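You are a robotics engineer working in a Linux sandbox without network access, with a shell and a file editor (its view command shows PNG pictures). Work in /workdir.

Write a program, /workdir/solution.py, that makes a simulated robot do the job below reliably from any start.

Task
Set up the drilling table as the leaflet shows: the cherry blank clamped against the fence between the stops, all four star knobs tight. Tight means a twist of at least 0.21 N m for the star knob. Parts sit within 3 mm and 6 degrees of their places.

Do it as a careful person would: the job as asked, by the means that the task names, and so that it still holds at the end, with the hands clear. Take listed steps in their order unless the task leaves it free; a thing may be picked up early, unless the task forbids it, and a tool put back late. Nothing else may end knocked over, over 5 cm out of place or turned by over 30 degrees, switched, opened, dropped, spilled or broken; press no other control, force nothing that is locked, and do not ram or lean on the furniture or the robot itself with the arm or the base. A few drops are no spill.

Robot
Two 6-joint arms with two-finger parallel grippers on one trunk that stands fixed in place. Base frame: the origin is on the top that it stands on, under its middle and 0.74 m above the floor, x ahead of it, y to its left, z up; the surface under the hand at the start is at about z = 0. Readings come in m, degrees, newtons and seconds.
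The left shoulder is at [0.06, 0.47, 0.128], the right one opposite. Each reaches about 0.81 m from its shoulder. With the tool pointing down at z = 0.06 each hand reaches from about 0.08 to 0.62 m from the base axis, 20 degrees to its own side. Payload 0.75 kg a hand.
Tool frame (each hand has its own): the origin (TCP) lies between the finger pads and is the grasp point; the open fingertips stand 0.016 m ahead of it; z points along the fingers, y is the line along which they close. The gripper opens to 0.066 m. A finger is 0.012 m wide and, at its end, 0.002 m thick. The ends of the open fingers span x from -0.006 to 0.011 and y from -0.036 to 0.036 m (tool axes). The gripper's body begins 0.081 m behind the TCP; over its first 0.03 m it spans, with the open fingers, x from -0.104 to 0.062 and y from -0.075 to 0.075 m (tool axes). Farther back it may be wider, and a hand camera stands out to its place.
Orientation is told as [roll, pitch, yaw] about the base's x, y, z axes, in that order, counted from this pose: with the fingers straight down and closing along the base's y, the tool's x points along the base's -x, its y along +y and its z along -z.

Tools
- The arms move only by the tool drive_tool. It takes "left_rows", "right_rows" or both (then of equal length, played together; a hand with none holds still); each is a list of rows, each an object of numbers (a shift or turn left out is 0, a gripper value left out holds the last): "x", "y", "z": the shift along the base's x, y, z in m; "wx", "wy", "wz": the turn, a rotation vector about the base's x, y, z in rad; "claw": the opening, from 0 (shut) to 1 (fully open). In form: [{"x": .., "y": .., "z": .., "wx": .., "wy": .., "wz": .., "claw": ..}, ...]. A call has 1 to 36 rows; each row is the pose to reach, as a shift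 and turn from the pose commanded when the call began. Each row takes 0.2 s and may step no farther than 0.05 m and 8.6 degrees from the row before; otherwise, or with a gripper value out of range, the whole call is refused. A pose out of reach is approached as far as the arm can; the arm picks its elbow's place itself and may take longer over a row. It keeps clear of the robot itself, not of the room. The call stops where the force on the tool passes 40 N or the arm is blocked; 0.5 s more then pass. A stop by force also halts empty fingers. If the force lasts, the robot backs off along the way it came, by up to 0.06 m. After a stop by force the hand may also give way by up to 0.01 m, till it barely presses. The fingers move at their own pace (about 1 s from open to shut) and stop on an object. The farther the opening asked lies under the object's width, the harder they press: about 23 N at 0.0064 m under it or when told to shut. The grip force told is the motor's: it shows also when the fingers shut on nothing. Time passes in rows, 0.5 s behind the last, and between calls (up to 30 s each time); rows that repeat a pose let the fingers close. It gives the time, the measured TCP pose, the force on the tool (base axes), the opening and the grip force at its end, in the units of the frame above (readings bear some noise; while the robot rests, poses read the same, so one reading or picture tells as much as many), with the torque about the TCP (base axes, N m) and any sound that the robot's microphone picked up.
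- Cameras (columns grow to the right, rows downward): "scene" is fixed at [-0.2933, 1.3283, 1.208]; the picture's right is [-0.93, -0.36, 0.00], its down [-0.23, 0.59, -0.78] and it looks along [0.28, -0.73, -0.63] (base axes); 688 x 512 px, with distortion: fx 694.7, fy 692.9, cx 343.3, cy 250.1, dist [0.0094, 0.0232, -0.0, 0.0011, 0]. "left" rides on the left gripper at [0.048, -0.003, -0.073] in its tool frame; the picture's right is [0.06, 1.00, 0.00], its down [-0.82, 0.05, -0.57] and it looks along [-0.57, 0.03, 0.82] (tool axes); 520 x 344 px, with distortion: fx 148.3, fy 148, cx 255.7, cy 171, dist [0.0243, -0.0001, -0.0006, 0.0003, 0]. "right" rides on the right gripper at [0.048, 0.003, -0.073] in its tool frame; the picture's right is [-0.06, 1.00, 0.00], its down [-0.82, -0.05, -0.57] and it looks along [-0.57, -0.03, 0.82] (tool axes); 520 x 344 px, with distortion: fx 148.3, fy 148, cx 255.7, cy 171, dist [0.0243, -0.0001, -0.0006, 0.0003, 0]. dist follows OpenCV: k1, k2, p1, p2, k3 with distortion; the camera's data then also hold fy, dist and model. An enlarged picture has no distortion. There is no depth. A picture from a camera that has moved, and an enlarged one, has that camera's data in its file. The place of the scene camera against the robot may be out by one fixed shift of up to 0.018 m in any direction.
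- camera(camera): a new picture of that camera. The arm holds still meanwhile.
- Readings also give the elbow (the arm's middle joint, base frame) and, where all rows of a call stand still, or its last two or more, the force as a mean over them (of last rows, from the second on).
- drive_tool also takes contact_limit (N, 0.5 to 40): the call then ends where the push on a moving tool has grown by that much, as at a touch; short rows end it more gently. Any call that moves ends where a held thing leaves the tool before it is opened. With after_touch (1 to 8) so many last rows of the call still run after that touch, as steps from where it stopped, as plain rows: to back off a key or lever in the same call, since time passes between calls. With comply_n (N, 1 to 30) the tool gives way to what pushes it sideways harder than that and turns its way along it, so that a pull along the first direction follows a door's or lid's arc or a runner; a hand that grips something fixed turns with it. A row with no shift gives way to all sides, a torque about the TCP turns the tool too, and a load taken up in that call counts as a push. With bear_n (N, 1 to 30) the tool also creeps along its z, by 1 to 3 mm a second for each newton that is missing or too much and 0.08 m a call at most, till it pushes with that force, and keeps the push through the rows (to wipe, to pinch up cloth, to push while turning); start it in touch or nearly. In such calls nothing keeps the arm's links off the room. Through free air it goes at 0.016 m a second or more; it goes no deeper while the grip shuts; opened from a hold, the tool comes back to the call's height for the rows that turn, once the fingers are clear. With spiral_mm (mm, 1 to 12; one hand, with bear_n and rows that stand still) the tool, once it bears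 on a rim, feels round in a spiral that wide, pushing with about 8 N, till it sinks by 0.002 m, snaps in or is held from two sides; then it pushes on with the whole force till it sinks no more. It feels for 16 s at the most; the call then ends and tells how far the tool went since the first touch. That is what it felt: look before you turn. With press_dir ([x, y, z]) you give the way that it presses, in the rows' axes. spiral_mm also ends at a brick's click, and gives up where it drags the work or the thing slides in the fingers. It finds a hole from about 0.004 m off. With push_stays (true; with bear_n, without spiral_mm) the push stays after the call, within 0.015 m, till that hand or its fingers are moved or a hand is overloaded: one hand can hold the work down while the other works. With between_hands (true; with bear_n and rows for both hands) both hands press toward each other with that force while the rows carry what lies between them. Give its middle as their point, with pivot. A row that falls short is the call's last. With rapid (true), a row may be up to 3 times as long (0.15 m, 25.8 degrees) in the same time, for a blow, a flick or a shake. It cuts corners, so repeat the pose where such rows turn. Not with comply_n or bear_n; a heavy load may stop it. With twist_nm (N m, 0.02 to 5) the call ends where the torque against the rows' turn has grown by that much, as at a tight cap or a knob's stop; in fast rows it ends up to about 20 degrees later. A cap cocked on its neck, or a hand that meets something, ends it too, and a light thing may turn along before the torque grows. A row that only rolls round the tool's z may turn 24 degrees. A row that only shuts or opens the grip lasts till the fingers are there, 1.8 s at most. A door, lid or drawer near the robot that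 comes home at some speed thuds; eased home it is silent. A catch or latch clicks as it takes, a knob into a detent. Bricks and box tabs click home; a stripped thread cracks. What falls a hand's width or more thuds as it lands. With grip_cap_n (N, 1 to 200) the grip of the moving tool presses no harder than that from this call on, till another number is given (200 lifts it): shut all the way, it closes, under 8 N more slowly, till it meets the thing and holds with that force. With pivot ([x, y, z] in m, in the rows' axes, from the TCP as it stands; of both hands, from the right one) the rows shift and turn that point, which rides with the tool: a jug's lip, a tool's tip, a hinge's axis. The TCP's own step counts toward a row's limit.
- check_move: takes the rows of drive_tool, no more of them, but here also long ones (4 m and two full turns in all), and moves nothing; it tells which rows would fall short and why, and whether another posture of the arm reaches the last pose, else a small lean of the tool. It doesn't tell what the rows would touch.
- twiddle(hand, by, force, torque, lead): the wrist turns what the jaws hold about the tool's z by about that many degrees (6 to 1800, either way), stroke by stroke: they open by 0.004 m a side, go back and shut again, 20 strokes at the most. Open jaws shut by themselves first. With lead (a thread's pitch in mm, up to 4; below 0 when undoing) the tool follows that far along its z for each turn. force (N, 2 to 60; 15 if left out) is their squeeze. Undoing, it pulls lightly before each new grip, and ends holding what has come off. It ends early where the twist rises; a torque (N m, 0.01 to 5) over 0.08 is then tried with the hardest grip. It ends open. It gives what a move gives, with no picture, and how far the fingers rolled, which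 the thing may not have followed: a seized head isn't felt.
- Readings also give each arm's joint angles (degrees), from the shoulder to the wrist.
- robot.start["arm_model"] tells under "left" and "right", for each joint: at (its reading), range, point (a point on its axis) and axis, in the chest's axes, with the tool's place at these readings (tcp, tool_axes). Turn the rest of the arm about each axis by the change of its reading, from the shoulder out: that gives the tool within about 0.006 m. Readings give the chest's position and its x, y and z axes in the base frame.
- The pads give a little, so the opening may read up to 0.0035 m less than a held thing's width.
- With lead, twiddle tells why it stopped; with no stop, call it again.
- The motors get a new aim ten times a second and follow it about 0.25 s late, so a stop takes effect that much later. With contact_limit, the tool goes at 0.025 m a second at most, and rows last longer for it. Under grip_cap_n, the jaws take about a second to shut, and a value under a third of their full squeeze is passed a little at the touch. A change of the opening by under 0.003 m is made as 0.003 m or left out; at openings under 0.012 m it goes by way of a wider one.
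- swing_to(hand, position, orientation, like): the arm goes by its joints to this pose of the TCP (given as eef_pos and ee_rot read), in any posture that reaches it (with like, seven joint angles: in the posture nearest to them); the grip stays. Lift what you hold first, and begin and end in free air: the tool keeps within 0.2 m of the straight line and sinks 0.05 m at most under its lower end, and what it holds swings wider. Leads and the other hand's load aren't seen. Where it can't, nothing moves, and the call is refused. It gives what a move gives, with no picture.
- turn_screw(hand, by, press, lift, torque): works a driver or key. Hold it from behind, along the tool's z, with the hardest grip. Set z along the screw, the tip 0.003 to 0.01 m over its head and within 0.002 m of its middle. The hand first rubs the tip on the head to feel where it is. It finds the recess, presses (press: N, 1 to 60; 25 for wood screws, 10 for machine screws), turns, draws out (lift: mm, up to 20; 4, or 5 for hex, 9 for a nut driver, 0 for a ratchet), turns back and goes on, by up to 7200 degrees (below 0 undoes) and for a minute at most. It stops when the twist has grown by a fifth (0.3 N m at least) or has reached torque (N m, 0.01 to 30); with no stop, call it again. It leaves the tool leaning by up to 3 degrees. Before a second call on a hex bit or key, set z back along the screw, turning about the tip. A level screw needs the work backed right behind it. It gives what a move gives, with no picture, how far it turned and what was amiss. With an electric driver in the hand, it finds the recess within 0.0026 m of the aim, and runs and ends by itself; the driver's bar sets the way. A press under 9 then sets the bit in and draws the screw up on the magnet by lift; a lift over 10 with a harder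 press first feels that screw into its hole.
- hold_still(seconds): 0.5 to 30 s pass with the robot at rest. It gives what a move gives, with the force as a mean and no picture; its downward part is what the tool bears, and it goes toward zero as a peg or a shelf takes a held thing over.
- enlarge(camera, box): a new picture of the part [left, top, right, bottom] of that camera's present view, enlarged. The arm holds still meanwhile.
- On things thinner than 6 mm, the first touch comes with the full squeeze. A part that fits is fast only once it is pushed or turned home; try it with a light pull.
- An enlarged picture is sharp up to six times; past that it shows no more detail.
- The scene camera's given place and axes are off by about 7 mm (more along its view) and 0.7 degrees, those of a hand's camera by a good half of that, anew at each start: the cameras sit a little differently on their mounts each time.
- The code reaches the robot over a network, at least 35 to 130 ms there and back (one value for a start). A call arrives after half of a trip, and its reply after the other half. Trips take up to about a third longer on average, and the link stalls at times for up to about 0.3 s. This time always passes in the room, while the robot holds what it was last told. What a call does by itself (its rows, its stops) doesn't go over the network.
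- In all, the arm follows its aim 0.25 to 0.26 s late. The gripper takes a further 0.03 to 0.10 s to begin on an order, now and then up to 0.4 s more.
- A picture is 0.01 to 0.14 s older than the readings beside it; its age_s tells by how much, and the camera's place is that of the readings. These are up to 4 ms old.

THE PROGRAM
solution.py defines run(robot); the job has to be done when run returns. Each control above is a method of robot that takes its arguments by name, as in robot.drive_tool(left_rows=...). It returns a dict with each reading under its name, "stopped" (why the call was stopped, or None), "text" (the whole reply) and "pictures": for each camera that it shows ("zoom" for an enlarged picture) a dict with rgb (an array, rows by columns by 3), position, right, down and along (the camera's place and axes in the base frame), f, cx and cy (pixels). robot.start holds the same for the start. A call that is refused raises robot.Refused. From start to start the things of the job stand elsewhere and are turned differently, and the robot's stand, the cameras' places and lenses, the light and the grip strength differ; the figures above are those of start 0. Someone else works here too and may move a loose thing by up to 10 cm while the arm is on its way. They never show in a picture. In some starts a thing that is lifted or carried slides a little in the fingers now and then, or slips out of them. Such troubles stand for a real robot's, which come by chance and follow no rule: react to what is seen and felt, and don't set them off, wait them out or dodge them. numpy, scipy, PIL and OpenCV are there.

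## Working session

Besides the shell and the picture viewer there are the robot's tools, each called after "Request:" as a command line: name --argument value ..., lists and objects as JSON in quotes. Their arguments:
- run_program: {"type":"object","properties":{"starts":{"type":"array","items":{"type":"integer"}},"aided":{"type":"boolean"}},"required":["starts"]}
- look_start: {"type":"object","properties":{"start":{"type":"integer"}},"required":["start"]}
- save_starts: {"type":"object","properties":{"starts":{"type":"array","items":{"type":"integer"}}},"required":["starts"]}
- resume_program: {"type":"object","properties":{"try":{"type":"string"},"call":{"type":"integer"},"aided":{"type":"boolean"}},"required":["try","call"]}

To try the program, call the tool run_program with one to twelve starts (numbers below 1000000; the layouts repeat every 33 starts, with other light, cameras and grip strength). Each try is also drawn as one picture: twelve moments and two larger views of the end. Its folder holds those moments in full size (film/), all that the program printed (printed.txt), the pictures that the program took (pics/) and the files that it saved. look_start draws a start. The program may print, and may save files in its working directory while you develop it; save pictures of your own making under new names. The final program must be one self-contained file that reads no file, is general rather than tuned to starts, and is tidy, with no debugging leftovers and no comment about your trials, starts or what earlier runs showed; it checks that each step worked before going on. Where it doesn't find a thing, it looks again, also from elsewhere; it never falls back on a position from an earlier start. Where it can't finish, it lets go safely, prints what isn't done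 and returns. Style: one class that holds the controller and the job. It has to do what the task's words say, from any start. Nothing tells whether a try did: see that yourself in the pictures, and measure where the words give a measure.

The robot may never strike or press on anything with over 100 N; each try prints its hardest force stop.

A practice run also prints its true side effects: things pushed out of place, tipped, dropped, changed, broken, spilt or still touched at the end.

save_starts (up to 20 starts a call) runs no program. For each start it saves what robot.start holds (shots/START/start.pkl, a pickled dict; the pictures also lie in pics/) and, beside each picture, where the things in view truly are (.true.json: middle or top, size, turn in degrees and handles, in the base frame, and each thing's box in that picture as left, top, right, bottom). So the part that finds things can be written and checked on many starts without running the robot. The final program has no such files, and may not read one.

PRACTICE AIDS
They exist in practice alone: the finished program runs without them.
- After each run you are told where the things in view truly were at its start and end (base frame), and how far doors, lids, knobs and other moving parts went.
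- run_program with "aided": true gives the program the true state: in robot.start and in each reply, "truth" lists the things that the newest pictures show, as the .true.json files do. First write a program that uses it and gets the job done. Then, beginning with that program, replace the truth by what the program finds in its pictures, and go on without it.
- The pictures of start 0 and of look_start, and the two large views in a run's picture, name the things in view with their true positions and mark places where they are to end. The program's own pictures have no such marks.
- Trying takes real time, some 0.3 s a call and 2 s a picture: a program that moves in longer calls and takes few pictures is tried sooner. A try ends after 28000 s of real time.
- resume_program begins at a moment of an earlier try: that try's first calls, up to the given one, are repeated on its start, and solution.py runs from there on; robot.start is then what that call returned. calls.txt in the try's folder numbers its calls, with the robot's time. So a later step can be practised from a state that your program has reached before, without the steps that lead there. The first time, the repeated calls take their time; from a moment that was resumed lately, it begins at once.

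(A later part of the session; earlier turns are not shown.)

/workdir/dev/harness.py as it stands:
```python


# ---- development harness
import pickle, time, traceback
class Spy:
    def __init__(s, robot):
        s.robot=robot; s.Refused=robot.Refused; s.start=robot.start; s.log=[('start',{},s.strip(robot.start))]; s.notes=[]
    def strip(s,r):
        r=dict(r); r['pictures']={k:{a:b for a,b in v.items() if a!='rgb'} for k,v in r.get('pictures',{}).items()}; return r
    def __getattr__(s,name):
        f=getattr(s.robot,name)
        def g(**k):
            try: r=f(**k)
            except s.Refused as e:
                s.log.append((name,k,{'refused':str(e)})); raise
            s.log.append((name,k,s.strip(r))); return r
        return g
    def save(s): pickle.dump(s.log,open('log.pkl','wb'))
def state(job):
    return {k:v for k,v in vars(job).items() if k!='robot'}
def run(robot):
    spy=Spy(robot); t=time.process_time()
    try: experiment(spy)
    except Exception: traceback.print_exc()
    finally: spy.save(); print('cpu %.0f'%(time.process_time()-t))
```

```bash
cd /workdir && ls && ls src dev runs && cat mk.sh && cat src/00_head.py && cat src/10_models.py
```

```text
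__pycache__
dev
mk.sh
pics
runs
shots
solution.py
src
start0
v
dev:
a1.py
a2.py
base.py
c1.pkl
c1.py
c2.py
c3.py
c4.py
c5.pkl
c5.py
c6.py
c7.py
e1.py
e2.py
e3.py
e4.py
e5.py
e6.py
f1.py
f2.py
geo.py
harness.py
k1.py
k2.py
k3.py
kin.py
lib.py
mont.py
new.py
old_head.py
old_vision.py
plot.py
replay.py
t1.py
u.py
x1.py

runs:
003_start0
004_start0
005_start0
006_start0
007_start0
008_start0
008_start7
008_start9
009_start0
010_start0
010_start7
011_start0
011_start17
011_start5
012_start1
012_start12
012_start13
012_start17
012_start22
012_start3
012_start31
012_start5
012_start7

src:
00_head.py
10_models.py
20_vision.py
25_spot.py
30_arm.py
40_job.py
#!/bin/sh
cd /workdir; if [ -n "$1" ]; then cat src/*.py dev/harness.py dev/$1.py > solution.py; else cat src/*.py > solution.py; fi; python3 -m py_compile solution.py
"""Sets up the drilling table: insert, fence, knobs, stops, blank, risers, hold-down arms, knobs.

Every part is found, and every fit is aimed, by matching the edges of a small model of it to
the pictures of the hand cameras. The table serves as the target on which the arms calibrate
themselves. Poses are 4 x 4 matrices; lengths are in metres, except in the models' drawings.
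"""
from types import SimpleNamespace as Record

import cv2
import numpy as np
from scipy.linalg import block_diag
from scipy.ndimage import gaussian_filter1d
from scipy.spatial import ConvexHull
from scipy.spatial.transform import Rotation

X, Y, Z = np.eye(3)
DEG = np.pi / 180
MM = 1e-3
DOWN = np.diag([-1.0, 1.0, -1.0, 1.0])      # the tool with its fingers straight down


# ---------------------------------------------------------------- poses

def shift(x=0.0, y=0.0, z=0.0):
    pose = np.eye(4)
    pose[:3, 3] = x, y, z
    return pose


def turn(axis, angle, about=(0.0, 0.0, 0.0)):
    pose = np.eye(4)
    pose[:3, :3] = cv2.Rodrigues(np.asarray(axis, float) * angle)[0]
    pose[:3, 3] = about - pose[:3, :3] @ about
    return pose


def flat(x, y, yaw=0.0, z=0.0):
    return shift(x, y, z) @ turn(Z, yaw)


def tool_pose(place, yaw, tilt=0.0):
    """The tool with its camera facing along yaw and its fingers tilted that way."""
    return shift(*place) @ turn(Z, yaw) @ turn(Y, -tilt) @ DOWN


def inverse(pose):
    back = np.eye(4)
    back[:3, :3] = pose[:3, :3].T
    back[:3, 3] = -pose[:3, :3].T @ pose[:3, 3]
    return back


def carry(pose, points):
    return np.asarray(points) @ pose[:3, :3].T + pose[:3, 3]


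def from_vector(vector):
    """The pose of a shift and a rotation vector."""
    return shift(*vector[:3]) @ turn(vector[3:], 1.0)


def to_vector(pose):
    return gap(np.eye(4), pose)


def gap(start, goal):
    """Shift and rotation vector, in base axes, that lead from one pose to another."""
    return np.concatenate([goal[:3, 3] - start[:3, 3], cv2.Rodrigues(goal[:3, :3] @ start[:3, :3].T)[0].ravel()])


def moved(pose, step):
    """The pose after a shift and a turn about its own origin, both in base axes."""
    result = turn(step[3:], 1.0) @ pose
    result[:3, 3] = pose[:3, 3] + step[:3]
    return result


def raised(pose, height):
    return shift(z=height) @ pose


def heading(pose):
    return np.arctan2(pose[1, 0] - pose[0, 1], pose[0, 0] + pose[1, 1])


def lean(pose):
    return np.arccos(np.clip(pose[2, 2], -1, 1))


def wrap(angle, period=2 * np.pi):
    return (angle + period / 2) % period - period / 2


def unit(vectors):
    return vectors / np.maximum(np.linalg.norm(vectors, axis=-1, keepdims=True), 1e-12)


def norm(vector):
    return float(np.linalg.norm(vector))


def doubt_of(shifts, turns):
    """The covariance of a pose from its spread in millimetres and in degrees."""
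    return np.diag(np.square(np.r_[np.broadcast_to(shifts, 3) * MM, np.broadcast_to(turns, 3) * DEG]))


# ---------------------------------------------------------------- models, drawn in millimetres

EDGE_STEP = 1.0 * MM
# Red, green, blue, and how far the brightness may be off (as a logarithm).
BENCH, BLACK, HOLE, MASK = (112, 112, 112, 0.45), (28, 28, 28, 0.4), (14, 10, 8, 0.3), (20, 20, 20, 9.0)
BEIGE, POCKET, BLUE = (200, 192, 165, 0.1), (160, 153, 130, 0.1), (35, 90, 175, 0.7)
MAPLE, CHERRY, WALNUT = (235, 195, 140, 0.1), (195, 125, 75, 0.15), (128, 80, 58, 0.15)
FIBRE, RED, GREY = (145, 108, 68, 0.15), (190, 55, 42, 0.15), (70, 70, 72, 0.6)
STEEL, BRASS = (140, 140, 140, 0.8), (95, 75, 30, 0.7)

TOP, TRACK, REAR, FRONT, PIN = 30, 70, 70, -45, 135.5     # table top, tracks, studs, fence pins
REAR_TIP, FRONT_TIP = 88.2, 78.4                          # tips of the studs


def solid(corners, colour):
    corners = np.asarray(corners, float) * MM
    middle = (corners.min(0) + corners.max(0)) / 2
    return Record(planes=np.unique(ConvexHull(corners).equations.round(9), axis=0), corners=corners,
                  middle=middle, radius=np.linalg.norm(corners - middle, axis=1).max(), colour=colour)


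def both(half, middle=0.0):
    return middle - half, middle + half


def box(xs, ys, zs, colour):
    return solid([(x, y, z) for x in xs for y in ys for z in zs], colour)


def circle(x, y, z, radius, count=24):
    angles = np.arange(count) * 2 * np.pi / count
    return np.c_[x + radius * np.cos(angles), y + radius * np.sin(angles), np.full(count, z)]


def rod(x, y, radius, zs, colour):
    return solid(np.vstack([circle(x, y, z, radius, 12) for z in zs]), colour)


def loop(corners):
    corners = np.asarray(corners, float)
    return list(zip(corners, np.roll(corners, -1, 0)))


def mirrored(half):
    return list(half) + [(-a, b) for a, b in half[::-1]]


def extruded(profile, axis, ends):
    """The edges of a profile that is drawn out along an axis."""
    first, last = (np.insert(np.asarray(profile, float), axis, end, 1) for end in ends)
    return loop(first) + loop(last) + list(zip(first, last))


def make_model(solids, lines=(), rods=(), holes=(), **traits):
    """Convex solids and points along their edges; rods and the mouths of holes stand upright."""
    lines, solids = list(lines), list(solids)
    for x, y, radius, low, high in rods:
        solids.append(solid(np.vstack([circle(x, y, low, radius, 12), circle(x, y, high - 1.2, radius, 12),
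                                       circle(x, y, high, radius - 0.9, 12)]), STEEL))
    for x, y, z, radius in holes:
        solids.append(rod(x, y, radius, (z - 1, z + 0.02), HOLE))
        lines += loop(circle(x, y, z, radius))
    points, tangents = [np.empty((0, 3))], [np.empty((0, 3))]
    for start, end in np.array(lines, float) * MM:
        count = max(1, round(norm(end - start) / EDGE_STEP))
        points.append(start + ((np.arange(count) + 0.5) / count)[:, None] * (end - start))
        tangents.append(np.tile(unit(end - start), (count, 1)))
    corners = np.vstack([piece.corners for piece in solids])
    middle = (corners.min(0) + corners.max(0)) / 2
    return Record(solids=solids, points=np.vstack(points), tangents=np.vstack(tangents), rods=np.array(rods) * MM,
                  corners=corners, middle=middle, radius=np.linalg.norm(corners - middle, axis=1).max(), **traits)


def table_model():
    xs, pocket, recess, inner, floor = both(110), both(28.7, 20), both(14.2, 20), TRACK - 10.5, TOP - 18
    half = [(28.7, 28.7), (14.2, 28.7), (14.2, 46.1)]
    cross = [(20 + x, y) for x, y in mirrored(half) + [(-x, -y) for x, y in mirrored(half)]]
    solids = [box(xs, both(170), (0, floor), POCKET), box((xs[0], pocket[0]), both(inner), (0, TOP), BEIGE),
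              box((pocket[1], xs[1]), both(inner), (0, TOP), BEIGE)]
    lines = loop([(x, y, TOP) for x, y in mirrored([(109.8, -170), (109.8, 170)])])
    lines += loop([(x, y, TOP) for x, y in cross]) + loop([(x, y, floor) for x, y in cross])
    rods = []
    for side in (-1, 1):
        y, notch = side * TRACK, (side * 28.7, side * 46.1)
        solids += [box(xs, (side * (TRACK + 10.5), side * 170), (0, TOP), BEIGE),
                   box(pocket, (notch[1], side * inner), (0, TOP), BEIGE),
                   box((pocket[0], recess[0]), notch, (0, TOP), BEIGE), box((recess[1], pocket[1]), notch, (0, TOP), BEIGE),
                   box(xs, both(10.5, y), (0, TOP - 5.7), BEIGE), box(xs, both(10.5, y), (TOP - 5.7, TOP - 5.5), BLUE)]
        for edge in (-1, 1):
            solids.append(box(xs, (y + edge * 5, y + edge * 10.5), (TOP - 5.5, TOP), BLUE))
            lines.append([(x, y + edge * 10.5, TOP) for x in xs])
        for x, tip in ((REAR, REAR_TIP), (FRONT, FRONT_TIP)):
            rods.append((x, y, 3.9, TOP - 5.5, tip))
            lines += loop(circle(x, y, tip, 3.0, 16))
    return make_model(solids, lines, rods, name="drilling table", symmetry=1, colour=BLUE, top=TOP,
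                      patches=[(xs, both(10.5, side * TRACK)) for side in (-1, 1)])


def block_model(name, half_x, half_y, height, colour, **traits):
    return make_model([box(both(half_x), both(half_y), (0, height), colour)],
                      extruded(mirrored([(half_x, -half_y), (half_x, half_y)]), 2, (0, height)),
                      name=name, colour=colour, top=height, patches=[(both(half_x), both(half_y))], **traits)


def fence_model():
    xs = both(20)
    solids = [box(xs, both(165), (10, 45), MAPLE)] + [box(xs, (side * 15, side * 165), (0, 10), MAPLE) for side in (-1, 1)]
    return make_model(solids, extruded(mirrored([(15, 10), (15, 0), (165, 0), (165, 45)]), 0, xs),
                      rods=[(0, y, 3.9, 45, 57) for y in both(PIN)], holes=[(0, y, 45, 4.8) for y in both(TRACK)],
                      name="maple fence", symmetry=2, colour=MAPLE, top=45, patches=[(xs, both(165))],
                      grips=[(90, 40, 0, 22)])


def stop_model():
    ys = both(15)
    solids = [box(both(38), ys, (45, 58), RED)] + [box((side * 20.8, side * 38), ys, (0, 45), RED) for side in (-1, 1)]
    return make_model(solids, extruded(mirrored([(20.8, 45), (20.8, 0), (38, 0), (38, 58)]), 1, ys),
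                      holes=[(0, 0, 58, 4.8)], name="stop block", symmetry=2, colour=RED, top=58,
                      patches=[(both(38), ys)], grips=[(0, 30, 0, 48)])


def riser_model():
    xs = both(20)
    solids = [box(xs, both(19), (5, 24), WALNUT), box(xs, both(4.55), (0, 5), WALNUT)]
    solids += [box(xs, (side * 11.4, side * 19), (24, 30), WALNUT) for side in (-1, 1)]
    profile = mirrored([(4.55, 0), (4.55, 5), (19, 5), (19, 30), (11.4, 30), (11.4, 24)])
    return make_model(solids, extruded(profile, 0, xs), holes=[(0, 0, 24, 4.65)], name="walnut riser", symmetry=2,
                      colour=WALNUT, top=30, patches=[(xs, both(19))], grips=[(0, 38, 0, 11), (90, 40, 0, 11)])


def clamp_model():
    body, nose = [(-20, 0), (50.3, 0), (50.3, 16), (-20, 16)], [(50.3, 0), (74, 0), (74, 6.3), (50.3, 15.8)]
    solids = [solid([(x, y, z) for x, z in profile for y in both(half)], BLUE) for profile, half in ((body, 11), (nose, 10.3))]
    return make_model(solids, extruded(body, 1, both(11)) + extruded(nose, 1, both(10.3)), holes=[(0, 0, 16, 5.0)],
                      name="hold-down arm", symmetry=1, colour=BLUE, top=16, patches=[((-20, 74), both(11))],
                      grips=[(0, 22, 33, 4), (180, 22, 33, 4)])


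def knob_model():
    star = circle(0, 0, 0, 1, 36)[:, :2] * np.tile([19, 17.8, 15.35, 14.35, 15.35, 17.8], 6)[:, None]
    lobes = [solid([(x, y, z) for x, y in [(0, 0), *np.roll(star, 3 - 6 * lobe, 0)[:7]] for z in (9.2, 21.2)], GREY)
             for lobe in range(6)]
    lines = loop([(x, y, 21.2) for x, y in star]) + loop([(x, y, 9.2) for x, y in star])
    return make_model(lobes + [rod(0, 0, 10.3, (0, 9.2), BRASS)], lines, holes=[(0, 0, 21.2, 4.6)], name="star knob",
                      symmetry=6, colour=GREY, top=21.2, grips=[(0, 33, 0, 9)])


def finger_model(opening, margin=0.0):
    """Both fingers in the tool's frame; with a margin, as a mask that also covers their roots."""
    solids, lines = [], []
    for side in (-1, 1):
        def place(x, y, z):
            return np.array([x, side * (opening / MM / 2 + y), z])
        near, near_out, far = place(7.7, 0, 16.1), place(7.7, 2.1, 16.1), place(-2.2, 0, 16.1)
        back, shoulder = place(-26.3, 6.6, -52), place(18.1, 24.9, -36)
        corners = [near, near_out, far, place(-2.2, 2.1, 16.1), back, place(-26.3, 24.9, -52), shoulder, place(18.1, 5, -36)]
        if margin:
            root = [place(x, y, z) for x, z in ((18, -31), (28, -42), (28, -60), (-27, -52), (0, -80), (-27, -80)) for y in (4, 36)]
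            solids += [solid([corner + way * margin for corner in piece for way in (X, -X, Y, -Y, Z)], MASK)
                       for piece in (corners, root)]
        else:
            solids.append(solid(corners, BLACK))
            lines += [(near, far), (far, far + 0.7 * (back - far)), (near_out, near_out + 0.6 * (shoulder - near_out))]
    return make_model(solids, lines)


# A grip is the fingers' heading, the width between them, and their tips' x and z on the part.
TABLE, FENCE, STOP, RISER = table_model(), fence_model(), stop_model(), riser_model()
CLAMP, KNOB = clamp_model(), knob_model()
INSERT = block_model("backer insert", 27.9, 27.9, 17.8, FIBRE, symmetry=4, grips=[(0, 56, 0, 5)])
BLANK = block_model("cherry blank", 27.4, 119.5, 19, CHERRY, symmetry=2, grips=[(90, 55, 0, 5)])
KIT = ((FENCE, 1), (BLANK, 1), (STOP, 2), (CLAMP, 2), (INSERT, 1), (RISER, 2), (KNOB, 4))
```

```bash
cd /workdir && cat src/20_vision.py && cat src/25_spot.py
```

```text
# ---------------------------------------------------------------- matching models to pictures

CHANNELS = np.array([[1 / 3, 1 / 3, 1 / 3], [0.7, 0.0, -0.7], [0.4, -0.8, 0.4]], np.float32)


def make_view(picture, pose, balance=1.0):
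    """A picture without distortion, as brightness and two colour channels, with its camera's pose."""
    rgb, f = np.ascontiguousarray(picture["rgb"]), picture["f"]
    centre, valid = np.array([picture["cx"], picture["cy"]], float), np.ones(rgb.shape[:2], np.uint8)
    if "dist" in picture:
        lens = np.array([[f, 0, centre[0]], [0, picture["fy"], centre[1]], [0, 0, 1]])
        ideal = np.array([[f, 0, centre[0]], [0, f, centre[1]], [0, 0, 1]])
        maps = cv2.initUndistortRectifyMap(lens, np.asarray(picture["dist"], float), None, ideal,
                                           rgb.shape[1::-1], cv2.CV_32FC1)
        rgb = cv2.remap(rgb, *maps, cv2.INTER_CUBIC, borderMode=cv2.BORDER_REPLICATE)
        valid = cv2.remap(valid, *maps, cv2.INTER_NEAREST)
    rgb = (rgb * balance).astype(np.float32)
    return Record(rgb=rgb, image=rgb @ CHANNELS.T, f=f, centre=centre, size=np.array(rgb.shape[1::-1]),
                  valid=cv2.erode(valid, np.ones((9, 9), np.uint8), borderValue=0) > 0, pose=pose, slopes={})


def project(view, points):
    """Pixels and depths of points."""
    local = carry(inverse(view.pose), points)
    depth = np.maximum(local[..., 2], 1e-4)
    return view.f * local[..., :2] / depth[..., None] + view.centre, local[..., 2]


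def rays(view, pixels):
    local = np.concatenate([(pixels - view.centre) / view.f, np.ones_like(pixels[..., :1])], -1)
    return unit(local @ view.pose[:3, :3].T)


def inside(view, pixels):
    index = np.clip(pixels, 0, view.size - 1).astype(int)
    return view.valid[index[..., 1], index[..., 0]]


def sample(image, pixels):
    """Interpolated values at a rows x columns x 2 array of pixels."""
    return cv2.remap(image, pixels.astype(np.float32), None, cv2.INTER_LINEAR, borderMode=cv2.BORDER_REPLICATE)


def cast(bodies, origin, directions):
    """What rays meet first: distance, expected colour, doubt in its brightness, and which body."""
    count = len(directions)
    distance, owner = np.full(count, np.inf), np.full(count, -1)
    colour, doubt = np.tile(np.array(BENCH[:3], float), (count, 1)), np.full(count, BENCH[3])
    normal = np.tile(Z, (count, 1))
    for number, (model, pose) in enumerate(bodies):
        start, ways = carry(inverse(pose), origin), directions @ pose[:3, :3]
        offset = model.middle - start
        if not np.any(offset @ offset - (ways @ offset) ** 2 < model.radius ** 2):
            continue
        for piece in model.solids:
            offset = piece.middle - start
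            near = np.flatnonzero(offset @ offset - (ways @ offset) ** 2 < piece.radius ** 2)
            if not len(near):
                continue
            rate = ways[near] @ piece.planes[:, :3].T
            reach = -(piece.planes[:, :3] @ start + piece.planes[:, 3]) / np.where(rate == 0, 1e-12, rate)
            entries = np.where(rate < 0, reach, -np.inf)
            entry = entries.max(1)
            hit = (entry < np.where(rate >= 0, reach, np.inf).min(1)) & (entry > 0) & (entry < distance[near])
            near = near[hit]
            distance[near], owner[near] = entry[hit], number
            colour[near], doubt[near] = piece.colour[:3], piece.colour[3]
            normal[near] = piece.planes[entries[hit].argmax(1), :3] @ pose[:3, :3].T
    upward = np.clip(normal[:, 2], 0, 1)
    return Record(distance=distance, owner=owner, normal=normal, doubt=doubt + 0.3 * (1 - upward),
                  colour=colour * (0.45 + 0.55 * upward)[:, None])


def tint(colour):
    """Colour without brightness."""
    channels = (np.asarray(colour, float) + 6) @ CHANNELS.T
    return channels[..., 1:] / channels[..., :1]


def visible_edges(view, bodies, others=(), spacing=4.0):
    """The edge points of bodies that the view shows, with the contrast to expect across each."""
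    eye = view.pose[:3, 3]
    points, tangents, steps = [], [], []
    for model, pose in bodies:
        own, along = model.points, model.tangents
        local = carry(inverse(pose), eye)
        for x, y, radius, low, high in model.rods:
            side = unit(np.cross(Z, local - (x, y, 0))) * radius
            line = np.array([[x, y, z] for z in np.arange(low + EDGE_STEP / 2, high - 2 * MM, EDGE_STEP)])
            own = np.vstack([own, line + side, line - side])
            along = np.vstack([along, np.tile(Z, (2 * len(line), 1))])
        points.append(carry(pose, own))
        tangents.append(along @ pose[:3, :3].T)
        steps.append(np.arange(len(own)))
    points, tangents, steps = np.vstack(points), np.vstack(tangents), np.concatenate(steps)
    pixels, depth = project(view, points)
    run = project(view, points + EDGE_STEP * tangents)[0] - pixels
    length = np.maximum(np.linalg.norm(run, axis=1), 1e-6)
    keep = (depth > 0.02) & inside(view, pixels) & (steps * 0.618034 % 1 < length / spacing)
    points, pixels, run = points[keep], pixels[keep], unit(run[keep])
    normals = np.c_[-run[:, 1], run[:, 0]]
    everything = list(bodies) + list(others)
    reach = np.linalg.norm(points - eye, axis=1)
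    seen = cast(everything, eye, unit(points - eye)).distance > reach - 0.8 * MM
    points, pixels, normals = points[seen], pixels[seen], normals[seen]
    ahead, behind = (cast(everything, eye, rays(view, pixels + side * normals)) for side in (1.5, -1.5))
    change = (ahead.colour - behind.colour) @ CHANNELS.T
    hue = tint(ahead.colour) - tint(behind.colour)
    ratio = np.abs(np.log(ahead.colour.mean(1) / behind.colour.mean(1)))
    sure = ratio > np.hypot(ahead.doubt, behind.doubt)
    coloured = np.linalg.norm(hue, axis=1) > 0.22
    contrast = np.where(coloured[:, None], np.c_[np.zeros(len(hue)), unit(hue)], X)
    contrast = unit(np.where(sure[:, None], unit(change) + 0.7 * coloured[:, None] * contrast, contrast))
    real = (ratio > 0.02) | coloured | (np.sum(ahead.normal * behind.normal, 1) < 0.95)
    real &= np.maximum(ahead.doubt, behind.doubt) < MASK[3]
    return Record(points=points[real], pixels=pixels[real], normals=normals[real], contrast=contrast[real],
                  signed=(sure | coloured)[real])


def pixel_rates(view, points, normals, frame):
    """How fast edge points cross their edges in the picture as the frame shifts and turns."""
    local = carry(inverse(view.pose), points)
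    across = np.c_[normals, -np.sum(normals * local[:, :2], 1) / local[:, 2]] * (view.f / local[:, 2:])
    across = across @ view.pose[:3, :3].T @ frame[:3, :3]
    return np.c_[across, np.cross(carry(inverse(frame), points), across)]


def edge_peaks(view, edges, reach):
    """Places and strengths (0 to 1) of the contrast steps on a line across each edge point."""
    offsets = np.arange(-reach - 2, reach + 3.0)
    lines = edges.pixels[:, None] + offsets[:, None] * edges.normals[:, None]
    along = (edges.normals[:, ::-1] * (1, -1))[:, None]
    profile = sum(sample(view.image, lines + side * along) for side in (-2, -1, 0, 1, 2)) / 5
    slope = np.einsum("nkc,nc->nk", gaussian_filter1d(profile, 0.9, axis=1, order=1), edges.contrast)
    slope = np.where(edges.signed[:, None], slope, np.abs(slope))
    before, here, after = slope[:, :-2], slope[:, 1:-1], slope[:, 2:]
    peak = (here > before) & (here >= after) & (here > 1.0)
    places = offsets[1:-1] + np.where(peak, 0.5 * (before - after) / np.minimum(before - 2 * here + after, -1e-6), 0)
    return places, np.where(peak, here ** 2 / (here ** 2 + 3.0 ** 2), 0.0)


def refine(views, bodies, frame, doubt, others=(), start=np.eye(4), reaches=(8, 4, 3)):
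    """Moves rigidly joined bodies onto their edges in the views.

    doubt is the covariance of their place, along and about the axes of frame. The result holds the
    move, the share of their edges that was found, and the doubt that remains.
    """
    total, prior = to_vector(inverse(frame) @ start @ frame), np.linalg.inv(doubt)
    result = Record(move=start, share=0.0, count=0, doubt=doubt)
    for reach in reaches:
        found = []
        for view in views:
            edges = visible_edges(view, [(model, result.move @ pose) for model, pose in bodies], others)
            if len(edges.points) >= 8:
                found.append((pixel_rates(view, edges.points, edges.normals, result.move @ frame),
                              *edge_peaks(view, edges, reach)))
        if not found:
            return Record(move=start, share=0.0, count=0, doubt=doubt)
        rates, places, strengths = map(np.concatenate, zip(*found))
        rows, step = np.arange(len(places)), np.zeros(6)
        noise = 0.5 ** 2 * max(len(rows) / 25, 1)
        for width in np.geomspace(reach / 1.5, 0.8, 8):
            votes = strengths * np.exp(-0.5 * ((places - (rates @ step)[:, None]) / width) ** 2)
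            best = votes.argmax(1)
            weights = votes[rows, best] / noise
            information = rates.T @ (weights[:, None] * rates) + prior
            step = np.linalg.solve(information, rates.T @ (weights * places[rows, best]) - prior @ total)
        total = to_vector(from_vector(total) @ from_vector(step))
        result = Record(move=frame @ from_vector(total) @ inverse(frame), share=float(votes[rows, best].mean()),
                        count=len(rows), doubt=np.linalg.inv(information))
    return result


def edge_scores(view, edges, pixels, blur):
    """How well the edges, drawn at each of many sets of pixels, lie on contrast in the view."""
    if blur not in view.slopes:
        smooth = cv2.GaussianBlur(view.image, (0, 0), blur)
        view.slopes[blur] = [cv2.Sobel(smooth, cv2.CV_32F, *way, scale=blur / 8) for way in ((1, 0), (0, 1))]
    across, down = (np.einsum("hnc,nc->hn", sample(slope, pixels), edges.contrast) for slope in view.slopes[blur])
    slope = across * edges.normals[:, 0] + down * edges.normals[:, 1]
    stray = np.abs(across * edges.normals[:, 1] - down * edges.normals[:, 0])
    slope = np.maximum(np.where(edges.signed, slope, np.abs(slope)) - stray, 0)
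    return np.mean(inside(view, pixels) * slope ** 2 / (slope ** 2 + 4.0 ** 2), 1)


def search(view, bodies, frame, doubt, others=(), keep=3):
    """The best few of many trial moves, drawn from the doubt and then from around the best."""
    edges = visible_edges(view, bodies, others)
    if len(edges.points) < 12:
        return []
    chosen = slice(None, None, len(edges.points) // 140 + 1)
    edges = Record(**{name: value[chosen] for name, value in vars(edges).items()})
    local = carry(inverse(frame), edges.points)
    spread = np.random.default_rng(0).standard_normal((1500, 6)) @ np.linalg.cholesky(doubt).T
    steps = 1.2 * spread
    for blur, narrowing in ((4.0, 0.35), (2.0, 0.0)):
        points = local @ Rotation.from_rotvec(steps[:, 3:]).as_matrix().transpose(0, 2, 1) + steps[:, None, :3]
        pixels = project(view, carry(frame, points))[0]
        scores, found = edge_scores(view, edges, pixels, blur), []
        while len(found) < (2 * keep if narrowing else keep) and (not found or scores.max() > 0):
            found.append(scores.argmax())
            scores[np.linalg.norm(pixels - pixels[found[-1]], axis=2).mean(1) < 1.5 * blur] = 0
        steps = np.resize(steps[found], spread.shape) + narrowing * spread
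    return [frame @ from_vector(step) @ inverse(frame) for step in steps[:len(found)]]


def match(views, bodies, frame, doubt, others=(), enough=0.8):
    """The best fit of the bodies within the doubt; the first view is the widest."""
    fit = refine(views[:1], bodies, frame, doubt, others)
    if fit.share < enough:
        fits = [refine(views[:1], bodies, frame, doubt, others, start, (5, 3))
                for start in search(views[0], bodies, frame, doubt, others)]
        fit = max([fit] + fits, key=lambda other: other.share * min(other.count, max(fit.count, 30)))
    return refine(views, bodies, frame, doubt, others, fit.move) if len(views) > 1 else fit


# ---------------------------------------------------------------- finding things on the bench

CELL = 2.5 * MM


def seen_from_above(view, height, masks):
    """The view redrawn on a level plane: the cells' places, their colours, and which of them it shows."""
    eye = view.pose[:3, 3]
    steps = np.arange(-160, 161) * CELL
    places = np.stack(np.meshgrid(eye[0] + steps, eye[1] + steps, [height], indexing="ij"), -1)[:, :, 0]
    pixels, depth = project(view, places)
    coarse = places[::4, ::4] - eye
    hidden = cast(masks, eye, unit(coarse).reshape(-1, 3)).owner.reshape(coarse.shape[:2]) >= 0
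    hidden = cv2.resize(hidden.astype(np.float32), places.shape[:2]) > 0
    steep = np.linalg.norm(places - eye, axis=2) < 1.75 * (eye[2] - height)
    return places, sample(view.rgb, pixels), (depth > 0) & inside(view, pixels) & steep & ~hidden


def likeness(model, colours, shown):
    """How much each cell looks like the model's top, from 0 to 1."""
    tints = tint(colours)
    if model is not KNOB:
        own = tint(model.colour[:3])
        return np.exp(-0.5 * np.sum((tints - own) ** 2, -1) / (0.05 + 0.25 * norm(own)) ** 2)
    grey = np.exp(-0.5 * np.sum(tints ** 2, -1) / 0.15 ** 2)
    light = np.clip(colours.mean(2), 1, 255)
    around = cv2.medianBlur(np.where(shown & (grey > 0.7), light, np.median(light[shown])).astype(np.uint8), 41)
    return grey * np.clip(np.log(np.maximum(around, 1) / light) / 0.35, 0, 1)


def footprint(model, yaw):
    """The cells under the model's top, and those of a band around it."""
    reach = int((norm(model.middle[:2]) + model.radius) / CELL) + 8
    steps = np.arange(-reach, reach + 1) * CELL / MM
    x, y = np.moveaxis(np.stack(np.meshgrid(steps, steps, indexing="ij"), -1) @ turn(Z, yaw)[:2, :2], -1, 0)
    if model is KNOB:
        outside = np.hypot(x, y) - 18
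    else:
        outside = np.min([np.max([xs[0] - x, x - xs[1], ys[0] - y, y - ys[1]], 0) for xs, ys in model.patches], 0)
    return [(mask / mask.sum()).astype(np.float32) for mask in (outside < 0, (outside > 4) & (outside < 14))]


def spot(view, model, masks, keep=4):
    """Where patches of the model's colour and outline lie in the view, as (score, pose) pairs."""
    places, colours, shown = seen_from_above(view, model.top * MM, masks)
    if not shown.any():
        return []
    like = (likeness(model, colours, shown) * shown).astype(np.float32)
    period = 2 * np.pi / max(model.symmetry, 2)
    yaws = [0.0] if model is KNOB else np.arange(0, period, min(15 * DEG, 14 * MM / model.radius))
    scores = []
    for yaw in yaws:
        on_top, top_shown, on_band, band_shown = (
            cv2.filter2D(layer, -1, cells, borderType=cv2.BORDER_CONSTANT)
            for cells in footprint(model, yaw) for layer in (like, shown.astype(np.float32)))
        scores.append((on_top / np.maximum(top_shown, 0.4) - on_band / np.maximum(band_shown, 0.4))
                      * np.minimum(top_shown, band_shown).clip(0) ** 0.5)
    scores, best = np.max(scores, 0), np.argmax(scores, 0)
    found = []
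    while len(found) < keep and scores.max() > 0.25:
        cell = np.unravel_index(scores.argmax(), scores.shape)
        found.append((float(scores[cell]), flat(*places[cell][:2], yaws[best[cell]])))
        scores[np.linalg.norm(places - places[cell], axis=2) < max(30 * MM, 0.8 * model.radius)] = 0
    return found


def turned_round(model, pose):
    """The poses that share this one's outline but differ in their edges."""
    if model is KNOB:
        return [pose @ turn(Z, yaw * DEG) for yaw in (0, 15, 30, 45)]
    return [pose, pose @ turn(Z, np.pi, model.middle)] if model.symmetry == 1 else [pose]
```

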